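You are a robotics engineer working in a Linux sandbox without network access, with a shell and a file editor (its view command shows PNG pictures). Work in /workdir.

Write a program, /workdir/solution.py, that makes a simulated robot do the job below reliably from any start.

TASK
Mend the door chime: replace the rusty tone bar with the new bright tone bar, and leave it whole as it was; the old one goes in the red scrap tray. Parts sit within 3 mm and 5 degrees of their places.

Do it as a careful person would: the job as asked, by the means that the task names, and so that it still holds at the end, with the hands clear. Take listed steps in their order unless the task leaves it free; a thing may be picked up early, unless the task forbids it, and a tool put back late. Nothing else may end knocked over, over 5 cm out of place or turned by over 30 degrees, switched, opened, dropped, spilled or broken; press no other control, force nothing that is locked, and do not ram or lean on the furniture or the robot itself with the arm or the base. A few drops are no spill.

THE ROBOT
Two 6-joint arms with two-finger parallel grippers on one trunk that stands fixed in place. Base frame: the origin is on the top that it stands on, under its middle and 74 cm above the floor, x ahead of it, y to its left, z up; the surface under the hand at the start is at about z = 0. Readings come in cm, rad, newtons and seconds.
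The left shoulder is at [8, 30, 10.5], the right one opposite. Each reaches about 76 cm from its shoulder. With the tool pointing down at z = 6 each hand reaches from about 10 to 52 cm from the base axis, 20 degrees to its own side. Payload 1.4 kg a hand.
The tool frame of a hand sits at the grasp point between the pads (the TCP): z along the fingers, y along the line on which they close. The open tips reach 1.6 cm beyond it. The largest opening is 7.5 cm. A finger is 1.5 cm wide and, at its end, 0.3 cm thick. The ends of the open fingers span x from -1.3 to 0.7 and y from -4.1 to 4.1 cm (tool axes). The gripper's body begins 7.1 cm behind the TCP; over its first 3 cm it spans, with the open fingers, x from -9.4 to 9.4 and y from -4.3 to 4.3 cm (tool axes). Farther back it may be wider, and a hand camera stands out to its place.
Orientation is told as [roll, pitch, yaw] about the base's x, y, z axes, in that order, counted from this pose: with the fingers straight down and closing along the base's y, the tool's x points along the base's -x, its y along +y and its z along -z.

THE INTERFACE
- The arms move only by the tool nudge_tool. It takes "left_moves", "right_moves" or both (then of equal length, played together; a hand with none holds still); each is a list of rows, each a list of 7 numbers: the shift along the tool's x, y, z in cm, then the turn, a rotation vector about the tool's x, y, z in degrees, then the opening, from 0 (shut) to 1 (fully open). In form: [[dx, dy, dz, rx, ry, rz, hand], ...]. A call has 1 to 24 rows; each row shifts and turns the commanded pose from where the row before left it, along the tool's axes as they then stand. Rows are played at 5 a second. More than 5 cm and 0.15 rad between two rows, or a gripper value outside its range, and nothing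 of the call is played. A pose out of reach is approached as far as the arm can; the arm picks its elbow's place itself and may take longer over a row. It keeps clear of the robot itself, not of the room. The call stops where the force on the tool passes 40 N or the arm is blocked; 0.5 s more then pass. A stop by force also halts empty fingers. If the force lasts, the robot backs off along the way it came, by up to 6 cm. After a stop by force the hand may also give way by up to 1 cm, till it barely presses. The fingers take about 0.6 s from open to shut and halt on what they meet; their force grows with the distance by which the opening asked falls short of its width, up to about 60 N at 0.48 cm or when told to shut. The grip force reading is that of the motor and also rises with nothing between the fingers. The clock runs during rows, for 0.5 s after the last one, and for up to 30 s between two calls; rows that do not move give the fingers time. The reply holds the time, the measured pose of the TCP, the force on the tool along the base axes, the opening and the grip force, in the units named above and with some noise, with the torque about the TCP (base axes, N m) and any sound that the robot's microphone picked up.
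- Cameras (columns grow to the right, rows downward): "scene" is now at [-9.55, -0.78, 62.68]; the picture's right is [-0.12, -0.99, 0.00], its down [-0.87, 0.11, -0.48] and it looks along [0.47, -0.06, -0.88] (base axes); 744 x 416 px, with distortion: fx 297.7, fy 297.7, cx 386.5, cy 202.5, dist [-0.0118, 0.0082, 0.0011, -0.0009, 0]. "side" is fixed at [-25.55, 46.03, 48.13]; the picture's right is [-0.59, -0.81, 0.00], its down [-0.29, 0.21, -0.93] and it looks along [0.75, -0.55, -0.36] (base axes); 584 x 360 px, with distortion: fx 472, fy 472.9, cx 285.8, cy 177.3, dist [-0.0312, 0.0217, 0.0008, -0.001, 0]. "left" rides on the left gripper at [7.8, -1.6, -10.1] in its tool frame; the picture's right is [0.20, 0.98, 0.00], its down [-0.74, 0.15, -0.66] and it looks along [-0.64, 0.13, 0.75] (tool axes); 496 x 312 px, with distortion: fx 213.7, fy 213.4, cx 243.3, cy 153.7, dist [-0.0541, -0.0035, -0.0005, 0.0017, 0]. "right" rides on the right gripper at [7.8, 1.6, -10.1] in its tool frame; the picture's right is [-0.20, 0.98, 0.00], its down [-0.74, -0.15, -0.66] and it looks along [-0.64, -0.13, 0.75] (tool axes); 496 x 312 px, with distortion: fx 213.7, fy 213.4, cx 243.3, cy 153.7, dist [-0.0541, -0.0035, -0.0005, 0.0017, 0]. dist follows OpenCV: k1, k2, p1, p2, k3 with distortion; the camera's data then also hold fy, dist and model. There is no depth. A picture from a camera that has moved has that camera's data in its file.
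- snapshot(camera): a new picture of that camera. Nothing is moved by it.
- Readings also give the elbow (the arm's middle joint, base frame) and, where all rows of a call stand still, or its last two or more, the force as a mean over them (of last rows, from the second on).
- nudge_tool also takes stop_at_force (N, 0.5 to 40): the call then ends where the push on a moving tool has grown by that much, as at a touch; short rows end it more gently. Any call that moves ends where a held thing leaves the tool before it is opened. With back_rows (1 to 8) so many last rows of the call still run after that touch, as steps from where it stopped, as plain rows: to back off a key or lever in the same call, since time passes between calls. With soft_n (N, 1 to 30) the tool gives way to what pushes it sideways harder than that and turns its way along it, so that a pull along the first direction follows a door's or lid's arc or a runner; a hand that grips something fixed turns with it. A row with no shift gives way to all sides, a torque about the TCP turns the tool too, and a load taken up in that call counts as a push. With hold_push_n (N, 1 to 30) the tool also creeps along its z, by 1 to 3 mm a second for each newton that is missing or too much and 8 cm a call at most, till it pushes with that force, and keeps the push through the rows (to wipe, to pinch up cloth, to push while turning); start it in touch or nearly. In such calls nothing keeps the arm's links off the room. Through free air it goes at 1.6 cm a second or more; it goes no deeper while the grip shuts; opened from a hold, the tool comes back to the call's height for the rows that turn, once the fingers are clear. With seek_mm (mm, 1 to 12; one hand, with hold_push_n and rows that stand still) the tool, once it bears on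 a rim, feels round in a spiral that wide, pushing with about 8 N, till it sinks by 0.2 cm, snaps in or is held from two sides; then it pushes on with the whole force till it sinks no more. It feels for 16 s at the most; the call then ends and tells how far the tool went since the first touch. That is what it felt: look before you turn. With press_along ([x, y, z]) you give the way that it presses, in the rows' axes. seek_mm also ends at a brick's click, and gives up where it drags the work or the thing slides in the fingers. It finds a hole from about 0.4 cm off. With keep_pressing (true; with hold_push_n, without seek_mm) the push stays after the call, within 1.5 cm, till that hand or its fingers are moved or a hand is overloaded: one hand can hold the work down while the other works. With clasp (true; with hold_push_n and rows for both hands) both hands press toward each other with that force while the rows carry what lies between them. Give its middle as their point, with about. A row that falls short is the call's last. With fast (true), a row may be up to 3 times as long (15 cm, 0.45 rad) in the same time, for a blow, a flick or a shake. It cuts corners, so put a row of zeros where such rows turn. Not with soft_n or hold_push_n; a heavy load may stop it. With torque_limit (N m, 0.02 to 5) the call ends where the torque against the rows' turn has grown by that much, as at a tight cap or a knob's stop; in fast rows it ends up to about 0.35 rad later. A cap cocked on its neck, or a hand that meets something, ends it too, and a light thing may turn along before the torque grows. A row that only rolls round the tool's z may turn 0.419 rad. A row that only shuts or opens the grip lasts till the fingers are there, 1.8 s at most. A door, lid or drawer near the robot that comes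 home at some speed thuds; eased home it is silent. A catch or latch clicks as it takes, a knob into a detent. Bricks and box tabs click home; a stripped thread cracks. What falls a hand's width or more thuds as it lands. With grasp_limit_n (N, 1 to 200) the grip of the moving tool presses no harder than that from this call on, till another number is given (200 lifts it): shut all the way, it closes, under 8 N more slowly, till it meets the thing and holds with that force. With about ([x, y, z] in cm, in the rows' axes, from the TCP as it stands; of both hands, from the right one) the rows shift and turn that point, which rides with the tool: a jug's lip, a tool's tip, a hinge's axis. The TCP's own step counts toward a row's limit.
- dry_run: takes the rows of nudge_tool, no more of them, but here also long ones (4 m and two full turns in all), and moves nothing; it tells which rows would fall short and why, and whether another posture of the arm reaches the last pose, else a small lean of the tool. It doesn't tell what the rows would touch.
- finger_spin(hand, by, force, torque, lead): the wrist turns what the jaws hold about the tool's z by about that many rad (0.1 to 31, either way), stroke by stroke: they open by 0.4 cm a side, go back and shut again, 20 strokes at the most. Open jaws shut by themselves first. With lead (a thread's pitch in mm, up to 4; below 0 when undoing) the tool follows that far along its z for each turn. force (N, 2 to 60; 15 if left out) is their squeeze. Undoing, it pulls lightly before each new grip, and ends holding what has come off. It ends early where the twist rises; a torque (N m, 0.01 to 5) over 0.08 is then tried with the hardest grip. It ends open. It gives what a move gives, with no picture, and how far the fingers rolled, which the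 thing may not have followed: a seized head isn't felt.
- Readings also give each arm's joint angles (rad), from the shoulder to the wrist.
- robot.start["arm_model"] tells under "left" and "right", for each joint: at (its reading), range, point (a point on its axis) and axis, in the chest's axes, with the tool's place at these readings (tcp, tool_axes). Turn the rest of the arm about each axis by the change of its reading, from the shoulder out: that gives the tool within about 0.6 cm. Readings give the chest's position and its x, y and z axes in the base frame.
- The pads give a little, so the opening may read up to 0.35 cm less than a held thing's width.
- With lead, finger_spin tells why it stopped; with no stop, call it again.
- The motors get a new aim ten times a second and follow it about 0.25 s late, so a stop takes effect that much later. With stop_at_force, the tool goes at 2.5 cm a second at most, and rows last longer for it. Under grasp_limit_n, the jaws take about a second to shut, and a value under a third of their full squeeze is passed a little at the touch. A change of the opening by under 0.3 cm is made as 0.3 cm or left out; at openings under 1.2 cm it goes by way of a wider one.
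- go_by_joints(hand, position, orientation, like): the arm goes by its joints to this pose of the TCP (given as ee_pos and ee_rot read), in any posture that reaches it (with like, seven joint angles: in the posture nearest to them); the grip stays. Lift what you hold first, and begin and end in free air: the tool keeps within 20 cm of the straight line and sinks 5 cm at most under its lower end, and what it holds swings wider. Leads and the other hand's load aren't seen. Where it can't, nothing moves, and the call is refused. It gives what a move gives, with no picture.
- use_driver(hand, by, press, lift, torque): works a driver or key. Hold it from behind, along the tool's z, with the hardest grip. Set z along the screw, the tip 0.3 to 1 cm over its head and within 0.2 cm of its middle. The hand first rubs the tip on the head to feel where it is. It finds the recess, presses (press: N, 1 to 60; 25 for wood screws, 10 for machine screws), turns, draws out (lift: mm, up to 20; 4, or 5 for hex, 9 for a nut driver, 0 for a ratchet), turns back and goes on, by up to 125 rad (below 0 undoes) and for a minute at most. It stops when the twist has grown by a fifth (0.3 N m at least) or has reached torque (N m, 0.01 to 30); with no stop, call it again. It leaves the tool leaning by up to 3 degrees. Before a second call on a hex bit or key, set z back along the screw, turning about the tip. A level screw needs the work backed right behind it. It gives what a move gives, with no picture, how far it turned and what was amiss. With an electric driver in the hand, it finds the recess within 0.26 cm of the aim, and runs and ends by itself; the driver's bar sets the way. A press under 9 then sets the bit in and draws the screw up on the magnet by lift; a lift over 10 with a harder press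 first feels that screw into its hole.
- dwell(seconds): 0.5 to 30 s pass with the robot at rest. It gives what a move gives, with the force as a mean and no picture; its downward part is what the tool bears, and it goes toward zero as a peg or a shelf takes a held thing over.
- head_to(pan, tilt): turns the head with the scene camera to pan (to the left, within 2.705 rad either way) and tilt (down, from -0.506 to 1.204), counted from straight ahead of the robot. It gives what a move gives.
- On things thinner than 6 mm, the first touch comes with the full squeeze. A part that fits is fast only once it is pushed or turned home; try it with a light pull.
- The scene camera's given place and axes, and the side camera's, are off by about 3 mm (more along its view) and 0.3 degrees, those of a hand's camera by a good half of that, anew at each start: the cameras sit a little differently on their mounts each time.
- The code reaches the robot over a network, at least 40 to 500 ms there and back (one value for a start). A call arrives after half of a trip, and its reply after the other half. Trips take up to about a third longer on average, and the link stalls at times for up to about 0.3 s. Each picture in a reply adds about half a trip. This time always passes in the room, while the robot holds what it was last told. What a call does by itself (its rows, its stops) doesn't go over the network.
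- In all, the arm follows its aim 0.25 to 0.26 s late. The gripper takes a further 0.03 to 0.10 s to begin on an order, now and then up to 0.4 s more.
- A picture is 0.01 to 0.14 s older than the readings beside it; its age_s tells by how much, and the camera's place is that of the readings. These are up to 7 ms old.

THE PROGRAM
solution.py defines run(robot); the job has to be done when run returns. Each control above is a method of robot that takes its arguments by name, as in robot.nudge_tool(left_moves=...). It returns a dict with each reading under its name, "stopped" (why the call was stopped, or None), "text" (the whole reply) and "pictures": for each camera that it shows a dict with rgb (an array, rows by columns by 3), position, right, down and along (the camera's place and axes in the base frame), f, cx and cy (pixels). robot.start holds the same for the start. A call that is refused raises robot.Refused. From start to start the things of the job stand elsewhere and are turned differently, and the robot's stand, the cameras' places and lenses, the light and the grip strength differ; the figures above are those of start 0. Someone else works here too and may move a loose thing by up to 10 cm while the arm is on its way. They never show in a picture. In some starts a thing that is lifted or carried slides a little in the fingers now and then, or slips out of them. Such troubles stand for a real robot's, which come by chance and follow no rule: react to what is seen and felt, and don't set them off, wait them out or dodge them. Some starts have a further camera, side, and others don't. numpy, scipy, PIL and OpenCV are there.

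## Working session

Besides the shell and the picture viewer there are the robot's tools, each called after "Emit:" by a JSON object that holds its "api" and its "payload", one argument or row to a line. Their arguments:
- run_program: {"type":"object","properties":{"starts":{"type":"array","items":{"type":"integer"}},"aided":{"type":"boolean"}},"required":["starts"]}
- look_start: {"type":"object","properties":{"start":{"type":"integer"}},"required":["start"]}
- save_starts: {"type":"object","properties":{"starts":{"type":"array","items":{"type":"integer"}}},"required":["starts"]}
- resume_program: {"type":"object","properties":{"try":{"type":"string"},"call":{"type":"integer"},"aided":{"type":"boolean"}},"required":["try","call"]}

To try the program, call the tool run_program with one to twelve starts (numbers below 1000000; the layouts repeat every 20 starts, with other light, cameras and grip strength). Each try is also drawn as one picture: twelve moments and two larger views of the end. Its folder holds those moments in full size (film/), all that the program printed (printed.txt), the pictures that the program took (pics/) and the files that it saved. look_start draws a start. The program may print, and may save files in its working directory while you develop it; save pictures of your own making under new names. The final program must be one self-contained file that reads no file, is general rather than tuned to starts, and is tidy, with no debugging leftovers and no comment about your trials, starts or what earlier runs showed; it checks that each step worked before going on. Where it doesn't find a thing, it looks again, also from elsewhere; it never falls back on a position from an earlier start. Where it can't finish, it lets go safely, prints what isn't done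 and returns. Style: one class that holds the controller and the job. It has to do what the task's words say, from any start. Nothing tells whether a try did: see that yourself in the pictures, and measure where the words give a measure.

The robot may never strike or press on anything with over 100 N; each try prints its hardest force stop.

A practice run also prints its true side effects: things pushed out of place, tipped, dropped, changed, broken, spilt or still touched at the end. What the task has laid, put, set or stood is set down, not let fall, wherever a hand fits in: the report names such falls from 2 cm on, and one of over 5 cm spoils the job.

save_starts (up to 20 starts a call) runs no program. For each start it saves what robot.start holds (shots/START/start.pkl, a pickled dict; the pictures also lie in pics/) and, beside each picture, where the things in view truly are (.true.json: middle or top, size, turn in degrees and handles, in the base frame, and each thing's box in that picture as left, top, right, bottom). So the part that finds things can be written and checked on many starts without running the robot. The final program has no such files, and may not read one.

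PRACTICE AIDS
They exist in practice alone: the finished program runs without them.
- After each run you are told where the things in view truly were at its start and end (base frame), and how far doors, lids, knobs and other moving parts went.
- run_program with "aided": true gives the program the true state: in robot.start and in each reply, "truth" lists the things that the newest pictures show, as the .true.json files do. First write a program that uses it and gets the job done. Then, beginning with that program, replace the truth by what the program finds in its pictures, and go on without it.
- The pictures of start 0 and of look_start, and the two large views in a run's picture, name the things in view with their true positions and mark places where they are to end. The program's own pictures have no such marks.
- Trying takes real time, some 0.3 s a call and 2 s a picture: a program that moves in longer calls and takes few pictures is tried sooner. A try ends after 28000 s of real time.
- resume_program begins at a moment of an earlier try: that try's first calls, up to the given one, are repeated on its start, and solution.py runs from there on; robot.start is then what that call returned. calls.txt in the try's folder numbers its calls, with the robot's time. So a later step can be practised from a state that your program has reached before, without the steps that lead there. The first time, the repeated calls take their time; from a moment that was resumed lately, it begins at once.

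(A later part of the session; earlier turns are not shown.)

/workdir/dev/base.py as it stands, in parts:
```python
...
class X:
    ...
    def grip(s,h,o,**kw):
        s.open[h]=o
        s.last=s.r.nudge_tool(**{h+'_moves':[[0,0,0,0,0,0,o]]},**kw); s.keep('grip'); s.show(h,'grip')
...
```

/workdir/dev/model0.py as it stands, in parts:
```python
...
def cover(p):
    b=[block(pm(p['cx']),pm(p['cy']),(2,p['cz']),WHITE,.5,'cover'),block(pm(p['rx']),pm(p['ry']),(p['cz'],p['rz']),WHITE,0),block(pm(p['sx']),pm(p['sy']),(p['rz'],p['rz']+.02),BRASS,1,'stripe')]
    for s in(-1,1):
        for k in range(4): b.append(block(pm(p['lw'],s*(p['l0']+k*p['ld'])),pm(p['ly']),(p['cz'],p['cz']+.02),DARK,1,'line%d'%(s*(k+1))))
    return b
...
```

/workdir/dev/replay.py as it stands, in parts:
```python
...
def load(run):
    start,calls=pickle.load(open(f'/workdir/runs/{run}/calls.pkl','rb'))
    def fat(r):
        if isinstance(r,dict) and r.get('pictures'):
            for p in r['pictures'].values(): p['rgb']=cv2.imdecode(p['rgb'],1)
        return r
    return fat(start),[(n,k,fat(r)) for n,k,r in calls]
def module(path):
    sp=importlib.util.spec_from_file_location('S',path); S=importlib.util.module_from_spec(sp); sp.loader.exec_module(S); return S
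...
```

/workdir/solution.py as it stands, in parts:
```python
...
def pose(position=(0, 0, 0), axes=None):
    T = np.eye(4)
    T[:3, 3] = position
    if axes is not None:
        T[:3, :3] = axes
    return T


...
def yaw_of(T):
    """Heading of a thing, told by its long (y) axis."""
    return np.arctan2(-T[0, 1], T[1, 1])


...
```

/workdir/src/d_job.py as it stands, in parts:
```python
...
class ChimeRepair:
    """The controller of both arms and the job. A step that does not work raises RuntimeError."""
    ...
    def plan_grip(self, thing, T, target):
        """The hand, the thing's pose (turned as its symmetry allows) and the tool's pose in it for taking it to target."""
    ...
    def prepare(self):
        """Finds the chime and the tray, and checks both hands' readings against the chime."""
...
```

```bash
        if not self.see(thing, self.let_go(hand), thing.T):
            thing.fallen = True
            raise RuntimeError(f"the {thing.name} is not where it was set down")

    def thread(self, hand, thing, home):
        """Lowers the held part onto its seat, trying again a little aside where it stands on something."""
        self.carry(hand, raised(home, thing.entry + 0.8))
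        for aside in ((0, 0), (0, 0), (0, 1), (0, -1), (1, 0), (-1, 0), (0, 2), (0, -2)):
            aim = home @ pose((0.12 * aside[0], 0.12 * aside[1], 0))
            for _ in range(2):
                self.settle(hand, raised(aim, thing.entry + 0.3) @ inv(thing.in_hand), 0.06)
                self.look(hand)
                if norm((aim - thing.T)[:2, 3]) < 0.08:
                    break
            self.sink(hand, raised(aim, -1.0) @ inv(thing.in_hand), 0.3)
            view = self.look(hand)
            if (thing.T - home)[2, 3] < 0.5 * thing.entry and lean_of(thing.T) < 6:
                return
            if thing.small:
                on_pin = raised(thing.T, PIN_TOP - 0.05 - thing.T[2, 3])
                found = self.fit_thing(thing, view, on_pin, (0.2, 0.2, 0.03), (0.3, 0.3, 0.3))
                if found.score > 0.7:
                    thing.in_hand = thing.as_gripped = self.arms[hand].mount @ found.T
            self.shift(hand, (0, 0, 1.0))
        raise RuntimeError(f"the {thing.name} does not go on")

    def press(self, hand):
        """Pushes the held part down until it snaps in."""
        arm = self.arms[hand]
        start, force = arm.aim, self.state[hand + "_contact_force"][2]
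        self.set_jaws(hand, 0)
        while ("snap" not in self.heard and self.state[hand + "_contact_force"][2] - force < self.HARDEST_PUSH
               and (start - arm.aim)[2, 3] < 8):
            self.shift(hand, (0, 0, -0.6), 0.3)
            self.note("push", hand)
        self.play(hand, [start], 1.0)

    def free_hands(self):
        """Sets down whatever is held and lifts the open fingers clear."""
        for hand, arm in self.arms.items():
            thing = arm.held
            try:
                if thing:
                    self.lay(hand, thing.parking)
            except (RuntimeError, self.robot.Refused):
                if arm.held:
                    self.sink(hand, raised(self.tool(hand), -thing.T[2, 3]))
                    self.let_go(hand)
                thing.fallen = True
            if not arm.resting:
                self.set_jaws(hand, min(self.state[hand + "_width"] + 1.1, self.FULL_OPENING))
                self.move(hand, raised(self.tool(hand), 4))

    # ---- the steps

    def pick(self, thing, target):
        """Picks a thing up with a hand that can take it to target, and returns that hand."""
        plan = self.approach(thing, target)
        self.grasp(plan.hand, thing, plan.grip)
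        return plan.hand

    def prepare(self):
        """Finds the chime and the tray, and checks both hands' readings against the chime."""
        for hand in self.arms:
            self.calibrate(hand, make_view(self.robot.start["pictures"][hand]))
        view = self.find_chime()
        for thing in (self.cover, self.rusty, *self.keepers):
            thing.T, thing.seated = self.chime @ pose(thing.seat), True
        view.gain = colour_gain(view, self.surroundings(view))
        self.tray.T = self.spot(self.tray, view, self.chime[:3, 3], 45)
        self.bright.T = self.bright.parking = self.chime @ pose(RESTS)
        front = self.chime[0, 3] - 17.8
        self.cover.parking, self.rusty.parking = flat_pose((front, -6, 0)), flat_pose((front + 4, 14, 0))
        for keeper, y in zip(self.keepers, (8.1, 5.3)):
            keeper.parking = self.chime @ pose((0, y, BASE_TOP))

    def park(self, thing):
        self.lay(self.pick(thing, thing.parking), thing.parking)

    def scrap(self, thing):
        """Lays a thing in the tray."""
        def place(tray):
            turn = np.pi * round(yaw_of(inv(self.chime) @ tray) / np.pi)
            return flat_pose((*tray[:2, 3], top_level([(BENCH, self.chime)], tray[:3, 3]) + TRAY_FLOOR), yaw_of(tray) + turn)

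        if self.tray.T is None:
            self.tray.T = next((guess for guess in self.guesses(self.tray) if guess is not None), None)
            if self.tray.T is None:
                raise RuntimeError("the scrap tray is nowhere to be seen")
        hand = self.pick(thing, place(self.tray.T))
        self.locate(self.tray, lambda tray: self.carry(hand, raised(place(tray), self.tray.height + 0.8)))
        self.lay(hand, place(self.tray.T))

    def mount(self, thing):
        """Puts a part on its seat, presses it home if it snaps, and sees that it sits there."""
        home = self.chime @ pose(thing.seat)
        hand = self.pick(thing, home)
        self.heard = ""
        self.thread(hand, thing, home)
        if thing.snaps:
            self.press(hand)
        latched = "snap" in self.heard
        seen = self.see(thing, self.let_go(hand), home)
        if not latched and (thing.snaps or not seen or norm((thing.T - home)[:3, 3]) > 0.4 or lean_of(thing.T) > 3):
            thing.fallen = not seen
            raise RuntimeError(f"the {thing.name} is not home")
        thing.T, thing.seated = home, True

    def attempt(self, step, *things):
        """Does a step, beginning it anew after a mishap; says whether it is done."""
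        for _ in range(self.ATTEMPTS):
            try:
                step(*things)
                return True
            except (RuntimeError, self.robot.Refused) as mishap:
                print(f"{str(mishap).capitalize()}.")
                self.note("MISHAP", mishap)
            try:
                self.free_hands()
            except (RuntimeError, self.robot.Refused) as mishap:
                print(f"{str(mishap).capitalize()}.")
        return False

    def run(self):
        steps = [("find the chime", self.prepare),
                 ("take the cover off", self.park, self.cover),
                 *(("take a keeper off", self.park, keeper) for keeper in self.keepers),
                 ("put the rusty bar in the tray", self.scrap, self.rusty),
                 ("put the bright bar on", self.mount, self.bright),
                 *(("put a keeper on", self.mount, keeper) for keeper in self.keepers[::-1]),
                 ("put the cover on", self.mount, self.cover)]
        while steps and self.attempt(*steps[0][1:]):
            steps.pop(0)
        for hand in self.arms:
            self.attempt(self.withdraw, hand)
        print("Not done: " + ", ".join(step[0] for step in steps) + "." if steps else "The chime is mended.")


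def run(robot):
    ChimeRepair(robot).run()
E
python3 - <<'E'
p='/workdir/dev/hook.py'; s=open(p).read()
s=s.replace("if 'heard' in r['text']: s.lines.append('%3d   HEARD %s'%(s.n,r['text'].split('heard')[1][:60].strip()))","if r.get('heard'): s.lines.append('%3d   HEARD %s'%(s.n,r['heard']))")
s=s.replace("            if s.keep is not None: s.keep.setdefault","            if s.keep is not None: s.keep.setdefault")
open(p,'w').write(s)
E
sh dev/build.sh; cat dev/t2.py
```

```text
import sys,pickle,json,time; sys.path[:0]=['/tmp','dev']
import S; from S import *; from draw import *
ims=[]
for s in range(20):
    d=pickle.load(open(f'shots/{s}/start.pkl','rb')); tr={t['name']:t for t in json.load(open(f'shots/{s}/pics/000_scene.true.json'))['things']}
    v=make_view(d['pictures']['scene']); t0=time.time()
    v.gain=np.full(3,np.percentile(v.rgb.min(2),97)/np.mean(WHITE))
    c=sweep(v,COVER[0],2.0,(38,-5),40,np.radians(np.arange(-90,90,6)))
    fits=[]
    for sc,T in c[:3]:
        C=raised(T,-2); T0=inv(v.camera)@C
        body=BENCH[:4]+[Record(**{**vars(b),'low':b.low+[0,0,2],'high':b.high+[0,0,2],'top':b.top if i<3 else 0}) for i,b in enumerate(COVER)]
        fits.append(fit(v,body,T0,T0,spread((.8,.8,.3),(.3,.3,3))))
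    f=max(fits,key=lambda f:f.score); C=v.camera@f.T
    out=[]
    for h in('left','right'):
        hv=make_view(d['pictures'][h]); M=inv(pose(d[h+'_ee_pos'],Rotation.from_euler('xyz',d[h+'_ee_rot']).as_matrix()@FINGERS_DOWN))@hv.camera
        g=refine(hv,lambda T:finger_edges(d[h+'_width']),inv(M),np.eye(4),spread((.1,.1,.22),(.15,.15,.15)),reaches=(6,4,3,2,1.5,1.5)); out+=[g.score.round(2),g.x[:3].round(2)]
    print(s,[round(float(x[0]),2) for x in c[:3]],[round(float(g.score),2) for g in fits],(C[:3,3]-[*tr['chime cover']['centre'][:2],0]).round(2),np.degrees(yaw_of(C)).round(1),round(time.time()-t0,1),*out)
    if s<2: ims.append(draw(S,v,[f],2))
grid(ims,1)
```

```bash
cd /workdir && wc -l src/*.py solution.py && tail -5 src/d_job.py && cat > dev/t3.py <<'E'
import sys,pickle,json,time; sys.path.insert(0,'/workdir/dev')
from replay import *
S=module('/workdir/solution.py')
class R:
    class Refused(Exception): pass
for s in range(20):
    r=R(); r.start=pickle.load(open(f'/workdir/shots/{s}/start.pkl','rb'))
    tr={t['name']:t for t in json.load(open(f'/workdir/shots/{s}/pics/000_scene.true.json'))['things'] if 'centre' in t}
    t0=time.time(); j=S.ChimeRepair(r); j.prepare(); t1=time.time()
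    out=[s,(j.chime[:2,3]-tr['chime cover']['centre'][:2]).round(2),None if j.tray.T is None else (j.tray.T[:3,3]-tr['red scrap tray']['centre']+[0,0,1.5]).round(2),round(t1-t0,1)]
    C=j.chime
    for th,tg in((j.cover,j.cover.parking),(j.keepers[0],j.keepers[0].parking),(j.keepers[1],j.keepers[1].parking),(j.rusty,C@S.pose((-2,26,1.5))),(j.bright,C@S.pose(j.bright.seat))):
        try:
            p=j.plan_grip(th,th.T,tg); out.append('%s%d/%d'%(p.hand[0],round(np.degrees(np.arccos(-p.grip[2,2]))),round(np.degrees(S.yaw_of(p.T)))))
        except RuntimeError as e: out.append('X')
        if th is j.cover: th.T=tg
        if th.small: th.T=tg
    print(*out,round(time.time()-t1,1),tr['chime cover']['centre'][:2])
E
python3 dev/t3.py
```

```text
    66 src/a_geom.py
   106 src/b_model.py
   313 src/c_vision.py
   590 src/d_job.py
  1125 solution.py
  2200 total
        print("Not done: " + ", ".join(step[0] for step in steps) + "." if steps else "The chime is mended.")


def run(robot):
    ChimeRepair(robot).run()
0 [ 0.16 -0.04] [-0.08 -0.14  0.17] 0.7 r5/0 r5/0 r5/0 r25/0 r5/0 0.5 [39.4, -13.0]
1 [0.47 0.06] [ 0.15 -0.27  0.16] 0.7 r5/0 r5/0 r5/0 r20/0 r5/0 0.4 [34.4, -13.0]
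2 [-0.15  0.14] [-0.79 -0.22  0.49] 0.7 r5/0 r5/0 r5/0 r10/0 r5/0 0.4 [34.4, -18.0]
3 [0.04 0.2 ] [-0.43 -0.19  0.1 ] 0.6 r5/0 r5/0 r5/0 r25/0 r5/0 0.5 [39.4, -13.0]
4 [0.16 0.16] [ 0.54  0.21 -0.27] 0.7 r5/0 r5/0 r5/0 r20/0 r5/0 0.5 [34.4, -13.0]
5 [-0.65  0.1 ] [-0.79 -0.1   0.08] 0.7 r5/0 r5/0 r5/0 r20/0 r5/0 0.5 [34.4, -13.0]
6 [0.37 0.07] [ 0.03 -0.32  0.47] 0.7 r5/0 r5/0 r5/0 r20/0 r5/0 0.5 [34.4, -13.0]
7 [-0.23 -0.17] [-1.08 -0.65  0.55] 0.7 r5/0 r5/0 r5/0 r10/0 r5/0 0.4 [34.4, -18.0]
8 [ 0.47 -0.12] [-0.29 -0.53  0.64] 0.7 r10/0 r20/0 r15/0 l10/0 r5/0 0.7 [39.4, -3.0]
9 [-0.28  0.03] [-0.48 -0.26  0.05] 0.6 r5/0 r5/0 r5/0 r20/0 r5/0 0.4 [34.4, -13.0]
10 [0.3 0.3] [-0.55 -0.27  0.55] 0.6 r5/0 r5/0 r5/0 r20/0 r5/0 0.4 [34.4, -13.0]
11 [0.66 0.16] [ 0.51 -0.04  0.06] 0.6 r5/0 r5/0 r5/0 r10/0 r5/0 0.4 [34.4, -18.0]
12 [-0.54 -0.  ] [-1.01 -0.49  0.36] 0.6 r5/0 r10/0 r5/0 r35/0 r5/0 0.6 [39.4, -8.0]
13 [-0.28 -0.49] [ 0.03 -0.56 -0.12] 0.6 r5/0 r5/0 r5/0 r20/0 r5/0 0.4 [34.4, -13.0]
14 [0.26 0.21] [ 0.26  0.03 -0.11] 0.6 r5/0 r10/0 r5/0 r35/0 r5/0 0.6 [39.4, -8.0]
15 [0.69 0.68] [0.26 0.51 0.12] 0.6 r5/0 r5/0 r5/0 r20/0 r5/0 0.4 [34.4, -13.0]
16 [0.76 0.15] [ 0.71 -0.11  0.16] 0.6 r5/0 r5/0 r5/0 r20/0 r5/0 0.4 [34.4, -13.0]
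17 [ 0.39 -0.04] [ 0.41 -0.22  0.01] 0.6 r5/0 r5/0 r5/0 r20/0 r5/0 0.4 [34.4, -13.0]
18 [0.05 0.15] [-0.16 -0.11 -0.01] 0.6 r5/0 r5/0 r5/0 r20/0 r5/0 0.4 [34.4, -13.0]
19 [ 0.39 -0.32] [ 0.17 -0.71  0.21] 0.6 r5/0 r5/0 r5/0 r20/0 r5/0 0.4 [34.4, -13.0]
```

Emit:
{"api": "run_program", "payload": {
  "starts": [20,26,28,32]
}}

```text
start 20: the program ran to its end; ended at 90 s after 92 calls; force stops 0; side effects: none; picture: runs/009_start20/film.png
truly, at the start (base frame, cm): bright tone bar middle [36.9, -38.5, 2.2], turned -90.0 degrees; chime cover middle [39.4, -13.0, 4.8], turned -90.0 degrees; red scrap tray top [37.4, 13.0, 1.5], turned -90.0 degrees; chime test plate middle [39.4, -13.0, 3.1], turned -90.0 degrees; red scrap tray middle [37.4, 13.0, 2.7], turned -90.0 degrees; chime repair board middle [43.4, -13.0, 1.0], turned -90.0 degrees; door chime leaflet middle [67.9, -13.4, 13.3], turned -88.0 degrees; orange crew t-shirt middle [49.1, -61.1, 4.6], its own corners (two of the hem, then the upper outer ends) [[53.4, -51.3, 0.2], [51.5, -54.5, 0.2], [45.1, -51.5, 3.1], [46.5, -51.6, 0.4]], the middle of its top edge [47.0, -67.0, 7.9], 12% lying open
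truly, at the end (base frame, cm): brass tone bar middle [43.4, -13.0, 3.8], turned -90.0 degrees; bright tone bar middle [36.9, -38.5, 2.2], turned -90.0 degrees; rubber keeper middle [43.4, -9.0, 4.7], turned -90.0 degrees; rubber keeper middle [43.4, -17.0, 4.7], turned -90.0 degrees; rubber keeper middle [35.4, -9.0, 4.7], turned -90.0 degrees; rubber keeper middle [35.4, -17.0, 4.7], turned -90.0 degrees; chime cover middle [21.5, -6.2, 2.8], turned -90.0 degrees; rusty tone bar middle [35.4, -13.0, 3.8], turned -90.0 degrees; red scrap tray top [37.4, 13.0, 1.5], turned -90.0 degrees; red scrap tray middle [37.4, 13.0, 2.7], turned -90.0 degrees; chime test plate middle [39.4, -13.0, 3.1], turned -90.0 degrees; chime repair board middle [43.4, -13.0, 1.0], turned -90.0 degrees; door chime leaflet middle [67.9, -13.4, 13.3], turned -88.0 degrees; orange crew t-shirt middle [49.1, -61.1, 4.6], its own corners (two of the hem, then the upper outer ends) [[53.4, -51.3, 0.2], [51.5, -54.5, 0.2], [45.1, -51.5, 3.1], [46.5, -51.6, 0.4]], the middle of its top edge [47.0, -67.0, 7.9], 12% lying open
The fingers missed the keeper.
The fingers missed the keeper.
The fingers missed the keeper.
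The fingers missed the keeper.
The fingers missed the keeper.
Not done: take a keeper off, take a keeper off, put the rusty bar in the tray, put the bright bar on, put a keeper on, put a keeper on, put the cover on.

start 26: the program ran to its end; ended at 94 s after 92 calls; force stops 0; side effects: none; picture: runs/009_start26/film.png
truly, at the start (base frame, cm): bright tone bar middle [31.9, -38.5, 2.2], turned -90.0 degrees; chime cover middle [34.4, -13.0, 4.8], turned -90.0 degrees; red scrap tray top [32.4, 13.0, 1.5], turned -90.0 degrees; chime test plate middle [34.4, -13.0, 3.1], turned -90.0 degrees; chime repair board middle [38.4, -13.0, 1.0], turned -90.0 degrees; red scrap tray middle [32.4, 13.0, 2.7], turned -90.0 degrees; door chime leaflet middle [63.0, -12.0, 13.3], turned -92.0 degrees; orange crew t-shirt middle [44.1, -61.1, 4.6], its own corners (two of the hem, then the upper outer ends) [[48.4, -51.3, 0.2], [46.5, -54.5, 0.2], [40.1, -51.5, 3.1], [41.5, -51.6, 0.4]], the middle of its top edge [42.0, -67.0, 7.9], 12% lying open
truly, at the end (base frame, cm): brass tone bar middle [38.4, -13.0, 3.8], turned -90.0 degrees; bright tone bar middle [31.9, -38.5, 2.2], turned -90.0 degrees; rubber keeper middle [38.4, -9.0, 4.7], turned -90.0 degrees; rubber keeper middle [38.4, -17.0, 4.7], turned -90.0 degrees; rubber keeper middle [30.4, -9.0, 4.7], turned -90.0 degrees; rubber keeper middle [30.4, -17.0, 4.7], turned -90.0 degrees; chime cover middle [16.7, -6.2, 2.8], turned -90.0 degrees; rusty tone bar middle [30.4, -13.1, 3.8], turned -91.0 degrees; red scrap tray top [32.4, 13.0, 1.5], turned -90.0 degrees; red scrap tray middle [32.4, 13.0, 2.7], turned -90.0 degrees; chime test plate middle [34.4, -13.0, 3.1],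 turned -90.0 degrees; chime repair board middle [38.4, -13.0, 1.0], turned -90.0 degrees; door chime leaflet middle [63.0, -12.0, 13.3], turned -92.0 degrees; orange crew t-shirt middle [44.1, -61.1, 4.6], its own corners (two of the hem, then the upper outer ends) [[48.4, -51.3, 0.2], [46.5, -54.5, 0.2], [40.1, -51.5, 3.1], [41.5, -51.6, 0.4]], the middle of its top edge [42.0, -67.0, 7.9], 12% lying open
The fingers missed the keeper.
The fingers missed the keeper.
The fingers missed the keeper.
The fingers missed the keeper.
The fingers missed the keeper.
Not done: take a keeper off, take a keeper off, put the rusty bar in the tray, put the bright bar on, put a keeper on, put a keeper on, put the cover on.

start 28: the program ran to its end; ended at 112 s after 109 calls; force stops 0; side effects: none; picture: runs/009_start28/film.png
truly, at the start (base frame, cm): bright tone bar middle [36.9, -28.5, 2.2], turned -90.0 degrees; chime cover middle [39.4, -3.0, 4.8], turned -90.0 degrees; red scrap tray top [37.4, 23.0, 1.5], turned -90.0 degrees; red scrap tray middle [37.4, 23.0, 2.7], turned -90.0 degrees; orange crew t-shirt middle [49.1, -51.1, 4.6], its own corners (two of the hem, then the upper outer ends) [[53.4, -41.3, 0.2], [51.5, -44.5, 0.2], [45.1, -41.5, 3.1], [46.5, -41.6, 0.4]], the middle of its top edge [47.0, -57.0, 7.9], 12% lying open; chime test plate middle [39.4, -3.0, 3.1], turned -90.0 degrees; chime repair board middle [43.4, -3.0, 1.0], turned -90.0 degrees; door chime leaflet middle [67.7, -1.0, 13.3], turned -89.0 degrees
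truly, at the end (base frame, cm): brass tone bar middle [43.4, -3.0, 3.8], turned -90.0 degrees; bright tone bar middle [36.9, -28.5, 2.2], turned -90.0 degrees; rubber keeper middle [43.4, 1.0, 4.7], turned -90.0 degrees; rubber keeper middle [43.4, -7.0, 4.7], turned -90.0 degrees; rubber keeper middle [35.4, 1.0, 4.7], turned -90.0 degrees; rubber keeper middle [35.4, -7.0, 4.7], turned -90.0 degrees; chime cover middle [21.4, -5.9, 2.8], turned -90.0 degrees; rusty tone bar middle [35.4, -3.0, 3.8], turned -91.0 degrees; red scrap tray top [37.4, 23.0, 1.5], turned -90.0 degrees; red scrap tray middle [37.4, 23.0, 2.7], turned -90.0 degrees; chime test plate middle [39.4, -3.0, 3.1], turned -90.0 degrees; chime repair board middle [43.4, -3.0, 1.0], turned -90.0 degrees; orange crew t-shirt middle [49.1, -51.1, 4.6], its own corners (two of the hem, then the upper outer ends) [[53.4, -41.3, 0.2], [51.5, -44.5, 0.2], [45.1, -41.5, 3.1], [46.5, -41.6, 0.4]], the middle of its top edge [47.0, -57.0, 7.9], 12% lying open; door chime leaflet middle [67.7, -1.0, 13.3], turned -89.0 degrees
The fingers missed the keeper.
The fingers missed the keeper.
The fingers missed the keeper.
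The fingers missed the keeper.
The fingers missed the keeper.
Not done: take a keeper off, take a keeper off, put the rusty bar in the tray, put the bright bar on, put a keeper on, put a keeper on, put the cover on.

start 32: the program ran to its end; ended at 90 s after 93 calls; force stops 0; side effects: none; picture: runs/009_start32/film.png
truly, at the start (base frame, cm): bright tone bar middle [36.9, -33.5, 2.2], turned -90.0 degrees; chime cover middle [39.4, -8.0, 4.8], turned -90.0 degrees; red scrap tray top [37.4, 18.0, 1.5], turned -90.0 degrees; red scrap tray middle [37.4, 18.0, 2.7], turned -90.0 degrees; chime test plate middle [39.4, -8.0, 3.1], turned -90.0 degrees; chime repair board middle [43.4, -8.0, 1.0], turned -90.0 degrees; orange crew t-shirt middle [49.1, -56.1, 4.6], its own corners (two of the hem, then the upper outer ends) [[53.4, -46.3, 0.2], [51.5, -49.5, 0.2], [45.1, -46.5, 3.1], [46.5, -46.6, 0.4]], the middle of its top edge [47.0, -62.0, 7.9], 12% lying open; door chime leaflet middle [67.3, -8.0, 13.3], turned -90.0 degrees
truly, at the end (base frame, cm): brass tone bar middle [43.4, -8.0, 3.8], turned -90.0 degrees; bright tone bar middle [36.9, -33.5, 2.2], turned -90.0 degrees; rubber keeper middle [43.4, -4.0, 4.7], turned -90.0 degrees; rubber keeper middle [43.4, -12.0, 4.7], turned -90.0 degrees; rubber keeper middle [35.4, -4.0, 4.7], turned -90.0 degrees; rubber keeper middle [35.4, -12.0, 4.7], turned -90.0 degrees; chime cover middle [21.5, -6.1, 2.8], turned -90.0 degrees; rusty tone bar middle [35.4, -8.0, 3.8], turned -90.0 degrees; red scrap tray top [37.4, 18.0, 1.5], turned -90.0 degrees; red scrap tray middle [37.4, 18.0, 2.7], turned -90.0 degrees; chime test plate middle [39.4, -8.0, 3.1], turned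 -90.0 degrees; chime repair board middle [43.4, -8.0, 1.0], turned -90.0 degrees; orange crew t-shirt middle [49.1, -56.1, 4.6], its own corners (two of the hem, then the upper outer ends) [[53.4, -46.3, 0.2], [51.5, -49.5, 0.2], [45.1, -46.5, 3.1], [46.5, -46.6, 0.4]], the middle of its top edge [47.0, -62.0, 7.9], 12% lying open; door chime leaflet middle [67.3, -8.0, 13.3], turned -90.0 degrees
The fingers missed the keeper.
The fingers missed the keeper.
The fingers missed the keeper.
The fingers missed the keeper.
The fingers missed the keeper.
Not done: take a keeper off, take a keeper off, put the rusty bar in the tray, put the bright bar on, put a keeper on, put a keeper on, put the cover on.
```

```bash
cd /workdir && ls && cat runs/009_start20/log.txt | head -80
```

```text
dev
pics
runs
shots
solution.py
src
src_v1
start0
  0   0.0 see scrap tray sc 0.82 sup 27 at [-2.91 25.40 1.46][-0.2 0.0 -0.4] x [0.11 -0.10 0.26][-0.2 0.0 -0.5]
  0   0.0 see scrap tray sc 0.30 sup 10 at [-2.53 34.26 1.24][0.6 3.7 0.4] x [0.59 0.25 0.03][0.6 3.7 0.3]
  0   0.0 see scrap tray sc 0.57 sup 19 at [-2.72 18.11 1.16][-0.5 0.2 -1.1] x [0.30 1.13 -0.04][-0.5 0.2 -1.2]
  1   5.1 move r tip [0.06 -0.13 10.26] lead [-0.05 0.13 -0.10] F [1.2 1.3 0.6] w 5.20 off [0.05 -0.13 0.10]
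  2   5.1 look right sc 1.00 sup 351 x [-0.32 -0.17 -0.13][2.2 1.2 -3.0] g [0.8 0.8 0.8]
  3   6.5 move r tip [0.03 -0.10 7.89] lead [-0.05 0.10 0.18] F [1.6 0.8 -0.2] w 5.20 off [0.05 -0.10 -0.17]
  4   6.5 look right sc 0.99 sup 326 x [0.07 -0.03 -0.05][0.1 -0.0 0.1] g [0.8 0.8 0.8]
  5   8.1 settled r tip [0.01 0.03 7.92] lead [-0.07 0.06 0.30] F [0.9 0.7 -0.6] w 4.71 off [0.02 0.03 -0.15]
  6   9.1 sink r tip [-0.04 0.01 7.46] lead [-0.02 0.05 0.16] F [0.4 0.8 0.6] w 4.71 off [-0.04 0.01 0.97]
  7  10.1 sink r tip [-0.03 0.04 7.03] lead [-0.00 0.00 -0.01] F [1.1 0.5 0.0] w 4.71 off [-0.03 0.04 0.54]
  8  10.8 sink r tip [-0.06 0.07 6.64] lead [0.05 -0.06 -0.04] F [0.3 0.0 -0.1] w 4.71 off [-0.06 0.07 0.14]
  9  11.6 sink r tip [-0.04 0.01 6.45] lead [0.07 -0.05 -0.00] F [-1.0 -0.7 -1.0] w 4.71 off [-0.04 0.01 -0.05]
 10  11.6 look right sc 1.00 sup 311 x [0.02 0.00 0.01][-0.1 0.1 0.1] g [0.8 0.8 0.8]
 11  13.3 gripped r tip [0.06 -0.03 6.36] lead [-0.02 -0.00 0.09] F [-1.2 0.7 -0.4] w 3.56 
 12  14.3 pull r tip [0.02 -0.11 6.42] lead [0.01 0.08 0.64] F [-1.8 0.5 -5.2] w 3.56 thing [-0.01 -0.10 2.05][-0.2 0.3 -0.1] 
 13   HEARD pop
 13  15.3 pull r tip [0.14 0.02 7.01] lead [-0.09 -0.05 0.64] F [-0.2 -0.5 -2.1] w 3.54 thing [0.13 0.04 2.65][-0.0 0.0 -0.0] 
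 14  16.2 pull r tip [-0.09 -0.09 7.56] lead [0.12 0.05 0.70] F [-0.2 -0.6 -2.1] w 3.54 thing [-0.14 -0.10 3.20][-0.4 0.6 0.2] 
 15  17.1 move r tip [0.02 -0.09 7.53] lead [0.03 0.05 0.23] F [1.1 0.4 -1.2] w 3.54 thing [-0.02 -0.08 3.17][-0.3 0.4 0.1] off [-0.03 -0.05 -0.23]
 16  21.7 move r tip [-17.92 6.72 4.84] lead [0.10 0.05 0.24] F [0.8 -0.6 -0.9] w 3.54 thing [-17.98 6.72 0.48][-0.4 0.8 -0.0] off [-0.10 -0.05 -0.23]
 17  21.7 look right sc 0.91 sup 92 x [-0.42 0.07 -0.25][0.1 -0.3 -0.0] g [0.8 0.8 0.8]
 17  21.7 see cover sc 0.99 sup 313 at [-17.92 6.32 0.17][-0.5 0.6 -0.1] x [0.02 0.00 -0.02][0.1 -0.1 -0.1]
 18  23.0 sink r tip [-17.78 6.67 4.41] lead [0.04 0.03 -0.02] F [-1.1 -0.5 -0.3] w 3.54 thing [-17.80 6.69 0.03][-0.1 0.5 -0.2] off [0.06 -0.12 1.03]
 19  23.8 sink r tip [-17.79 6.81 4.39] lead [0.02 -0.02 -0.39] F [0.6 -0.7 2.4] w 3.54 thing [-17.80 6.85 0.00][0.1 0.4 -0.1] off [0.04 0.02 1.00]
 20  24.6 sink r tip [-17.80 6.81 4.38] lead [-0.00 -0.04 -0.78] F [1.4 1.1 6.5] w 3.54 thing [-17.81 6.85 -0.01][0.1 0.4 -0.1] off [0.04 0.02 0.99]
 24  28.3 look right sc 0.91 sup 99 x [0.06 -0.10 -0.01][-0.0 -0.1 0.0] g [0.8 0.8 0.8]
 24  28.3 see cover sc 1.00 sup 321 at [-17.86 6.81 0.04][0.2 0.2 -0.2] x [-0.13 0.06 0.04][0.2 0.2 0.1]
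 25  30.9 move r tip [-4.01 3.91 7.77] lead [0.07 0.06 0.08] F [-1.6 -0.6 -0.7] w 3.25 off [-0.02 -0.09 -0.08]
 26  30.9 look right sc 0.97 sup 176 x [0.08 -0.11 0.03][-0.1 -0.1 0.1] g [0.8 0.8 0.8]
 27  32.4 move r tip [-3.97 4.05 5.98] lead [0.04 -0.10 -0.26] F [-0.2 0.1 -0.1] w 3.25 off [0.02 0.05 0.24]
 28  32.4 look right sc 0.97 sup 184 x [-0.01 0.01 0.01][-0.0 -0.1 0.1] g [0.7 0.7 0.8]
 29  33.4 settled r tip [-4.04 3.94 5.60] lead [0.07 -0.04 -0.10] F [0.1 -0.5 -0.1] w 2.73 off [-0.03 -0.06 -0.14]
 30  34.4 sink r tip [-3.92 4.03 5.18] lead [-0.02 -0.09 -0.28] F [0.8 0.8 0.2] w 2.73 off [0.08 0.03 1.33]
 31  35.4 sink r tip [-3.96 3.97 4.58] lead [-0.04 -0.06 -0.28] F [-0.5 0.3 0.3] w 2.73 off [0.04 -0.03 0.73]
 32  36.3 sink r tip [-4.00 3.98 4.00] lead [-0.04 -0.05 -0.28] F [-0.2 0.3 0.3] w 2.73 off [0.00 -0.02 0.15]
 33  37.1 sink r tip [-4.00 3.98 3.78] lead [-0.04 -0.04 -0.21] F [-0.2 0.4 -0.2] w 2.73 off [0.00 -0.02 -0.06]
 34  37.1 look right sc 0.95 sup 178 x [-0.00 0.05 -0.01][-0.0 -0.0 0.1] g [0.8 0.7 0.8]
 35  38.4 gripped r tip [-3.95 3.99 3.73] lead [-0.04 -0.06 -0.17] F [-0.1 1.0 0.8] w 2.13 
 35  38.4 MISHAP the fingers missed the keeper
 37  41.0 move r tip [-4.05 3.87 7.25] lead [-0.02 0.06 0.38] F [0.5 1.0 -0.1] w 3.22 off [-0.00 -0.06 -0.37]
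 38  41.9 move r tip [-4.06 3.93 7.56] lead [0.05 0.06 0.29] F [-0.9 -0.2 -0.2] w 3.22 off [-0.05 -0.06 -0.29]
 39  41.9 look right sc 0.96 sup 179 x [-0.01 -0.01 -0.01][-0.0 -0.0 -0.0] g [0.8 0.8 0.9]
 40  43.3 move r tip [-3.96 4.06 5.97] lead [-0.02 -0.05 -0.23] F [-0.1 0.1 0.2] w 3.22 off [0.03 0.06 0.23]
 41  43.3 look right sc 0.97 sup 186 x [-0.04 0.01 0.02][-0.0 -0.0 0.0] g [0.8 0.8 0.8]
 42  44.9 settled r tip [-4.06 3.96 5.63] lead [0.04 0.00 -0.09] F [1.0 0.7 -0.4] w 2.73 off [-0.06 -0.04 -0.12]
 43  45.8 sink r tip [-3.95 4.07 5.29] lead [-0.03 -0.06 -0.36] F [-0.8 -0.5 0.5] w 2.73 off [0.04 0.06 1.45]
 44  46.8 sink r tip [-4.02 4.01 4.57] lead [0.00 -0.04 -0.24] F [0.2 0.0 -0.3] w 2.73 off [-0.03 0.00 0.73]
 45  47.8 sink r tip [-4.02 4.13 3.97] lead [0.02 -0.16 -0.22] F [1.6 2.0 0.1] w 2.73 off [-0.03 0.12 0.13]
 46  48.6 sink r tip [-3.96 3.95 3.78] lead [-0.03 -0.07 -0.18] F [-0.7 -0.7 1.1] w 2.73 off [0.04 -0.06 -0.06]
 47  48.6 look right sc 0.96 sup 181 x [-0.01 -0.01 0.01][-0.0 -0.0 0.1] g [0.7 0.7 0.8]
 48  49.8 gripped r tip [-4.01 3.99 3.80] lead [0.02 -0.12 -0.19] F [-0.9 0.2 -0.4] w 2.13 
 48  49.8 MISHAP the fingers missed the keeper
 50  52.4 move r tip [-4.04 3.91 7.34] lead [-0.01 0.10 0.44] F [-0.5 -0.5 -0.2] w 3.22 off [0.00 -0.09 -0.44]
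 51  53.3 move r tip [-4.03 3.93 7.34] lead [0.02 0.07 0.51] F [-0.7 -0.5 -0.6] w 3.22 off [-0.03 -0.07 -0.50]
 52  53.3 look right sc 0.96 sup 174 x [-0.01 -0.00 -0.02][-0.0 -0.0 -0.0] g [0.8 0.8 0.8]
 53  54.8 move r tip [-3.90 3.99 5.88] lead [-0.09 0.02 -0.12] F [-2.6 -1.5 -1.3] w 3.22 off [0.09 -0.01 0.14]
 54  54.8 look right sc 0.97 sup 186 x [0.00 0.00 0.02][-0.0 -0.0 0.0] g [0.8 0.8 0.8]
 55  55.8 settled r tip [-4.08 3.95 5.66] lead [-0.00 0.06 -0.03] F [-0.9 -0.8 -1.1] w 2.73 off [-0.08 -0.05 -0.08]
 56  56.8 sink r tip [-3.93 4.05 5.37] lead [-0.10 -0.00 -0.34] F [0.3 -0.4 -0.2] w 2.73 off [0.07 0.05 1.53]
 57  57.8 sink r tip [-4.03 4.04 4.78] lead [-0.05 -0.03 -0.35] F [0.1 -0.1 -0.3] w 2.73 off [-0.03 0.04 0.93]
 58  58.8 sink r tip [-4.01 4.01 4.07] lead [-0.06 -0.04 -0.24] F [-0.8 0.3 -0.1] w 2.73 off [-0.00 0.01 0.22]
 59  59.5 sink r tip [-4.04 3.93 3.88] lead [-0.03 0.03 -0.23] F [0.1 -0.1 0.2] w 2.73 off [-0.04 -0.07 0.03]
 60  59.5 look right sc 0.94 sup 178 x [-0.00 0.04 0.01][-0.0 -0.0 0.1] g [0.7 0.7 0.8]
 61  60.7 gripped r tip [-4.00 3.95 3.84] lead [-0.03 0.01 -0.19] F [0.2 0.4 1.8] w 2.13 
 61  60.7 MISHAP the fingers missed the keeper
 63  63.3 move r tip [-4.05 3.88 7.49] lead [-0.00 0.07 0.35] F [0.5 0.5 -0.9] w 3.22 off [-0.03 -0.07 -0.35]
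 64  64.2 move r tip [-4.05 3.95 7.55] lead [0.04 0.05 0.30] F [-0.5 -0.4 -0.7] w 3.22 off [-0.04 -0.05 -0.29]
 65  64.2 look right sc 0.96 sup 179 x [-0.01 -0.01 -0.01][-0.0 -0.0 -0.0] g [0.8 0.8 0.9]
 66  65.6 move r tip [-3.88 4.03 6.08] lead [-0.10 -0.01 -0.34] F [0.2 0.9 0.5] w 3.22 off [0.11 0.03 0.34]
 67  65.6 look right sc 0.98 sup 186 x [-0.02 0.03 0.01][-0.0 -0.0 -0.0] g [0.8 0.8 0.8]
 70  68.9 settled r tip [-4.00 4.09 5.71] lead [0.02 -0.01 0.05] F [-0.9 -1.5 -0.2] w 2.73 off [-0.00 0.09 -0.03]
 71  69.9 sink r tip [-3.99 4.01 5.30] lead [-0.00 0.01 -0.14] F [0.1 -0.2 0.4] w 2.73 off [0.01 0.01 1.46]
 72  70.9 sink r tip [-4.03 3.99 4.78] lead [0.02 0.03 -0.22] F [-0.7 0.6 -0.1] w 2.73 off [-0.03 -0.01 0.94]
 73  71.9 sink r tip [-3.91 4.04 4.24] lead [-0.08 -0.01 -0.28] F [-0.7 -0.4 0.2] w 2.73 off [0.09 0.03 0.40]
 74  72.6 sink r tip [-4.11 4.06 3.84] lead [0.06 -0.07 -0.20] F [1.8 1.3 0.3] w 2.73 off [-0.12 0.06 -0.00]
 75  72.6 look right sc 0.97 sup 183 x [-0.05 0.07 -0.00][0.0 -0.0 -0.0] g [0.8 0.8 0.8]
 76  73.9 gripped r tip [-3.97 3.97 3.83] lead [-0.03 -0.01 -0.19] F [0.0 1.3 0.7] w 2.13 
 76  73.9 MISHAP the fingers missed the keeper
 78  76.5 move r tip [-4.03 3.92 7.40] lead [0.01 0.08 0.41] F [-1.1 -0.3 0.0] w 3.22 off [-0.06 -0.05 -0.40]
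 79  77.4 move r tip [-3.99 4.01 7.51] lead [-0.02 -0.02 0.34] F [-0.1 0.1 -0.6] w 3.22 off [0.02 0.01 -0.33]
```

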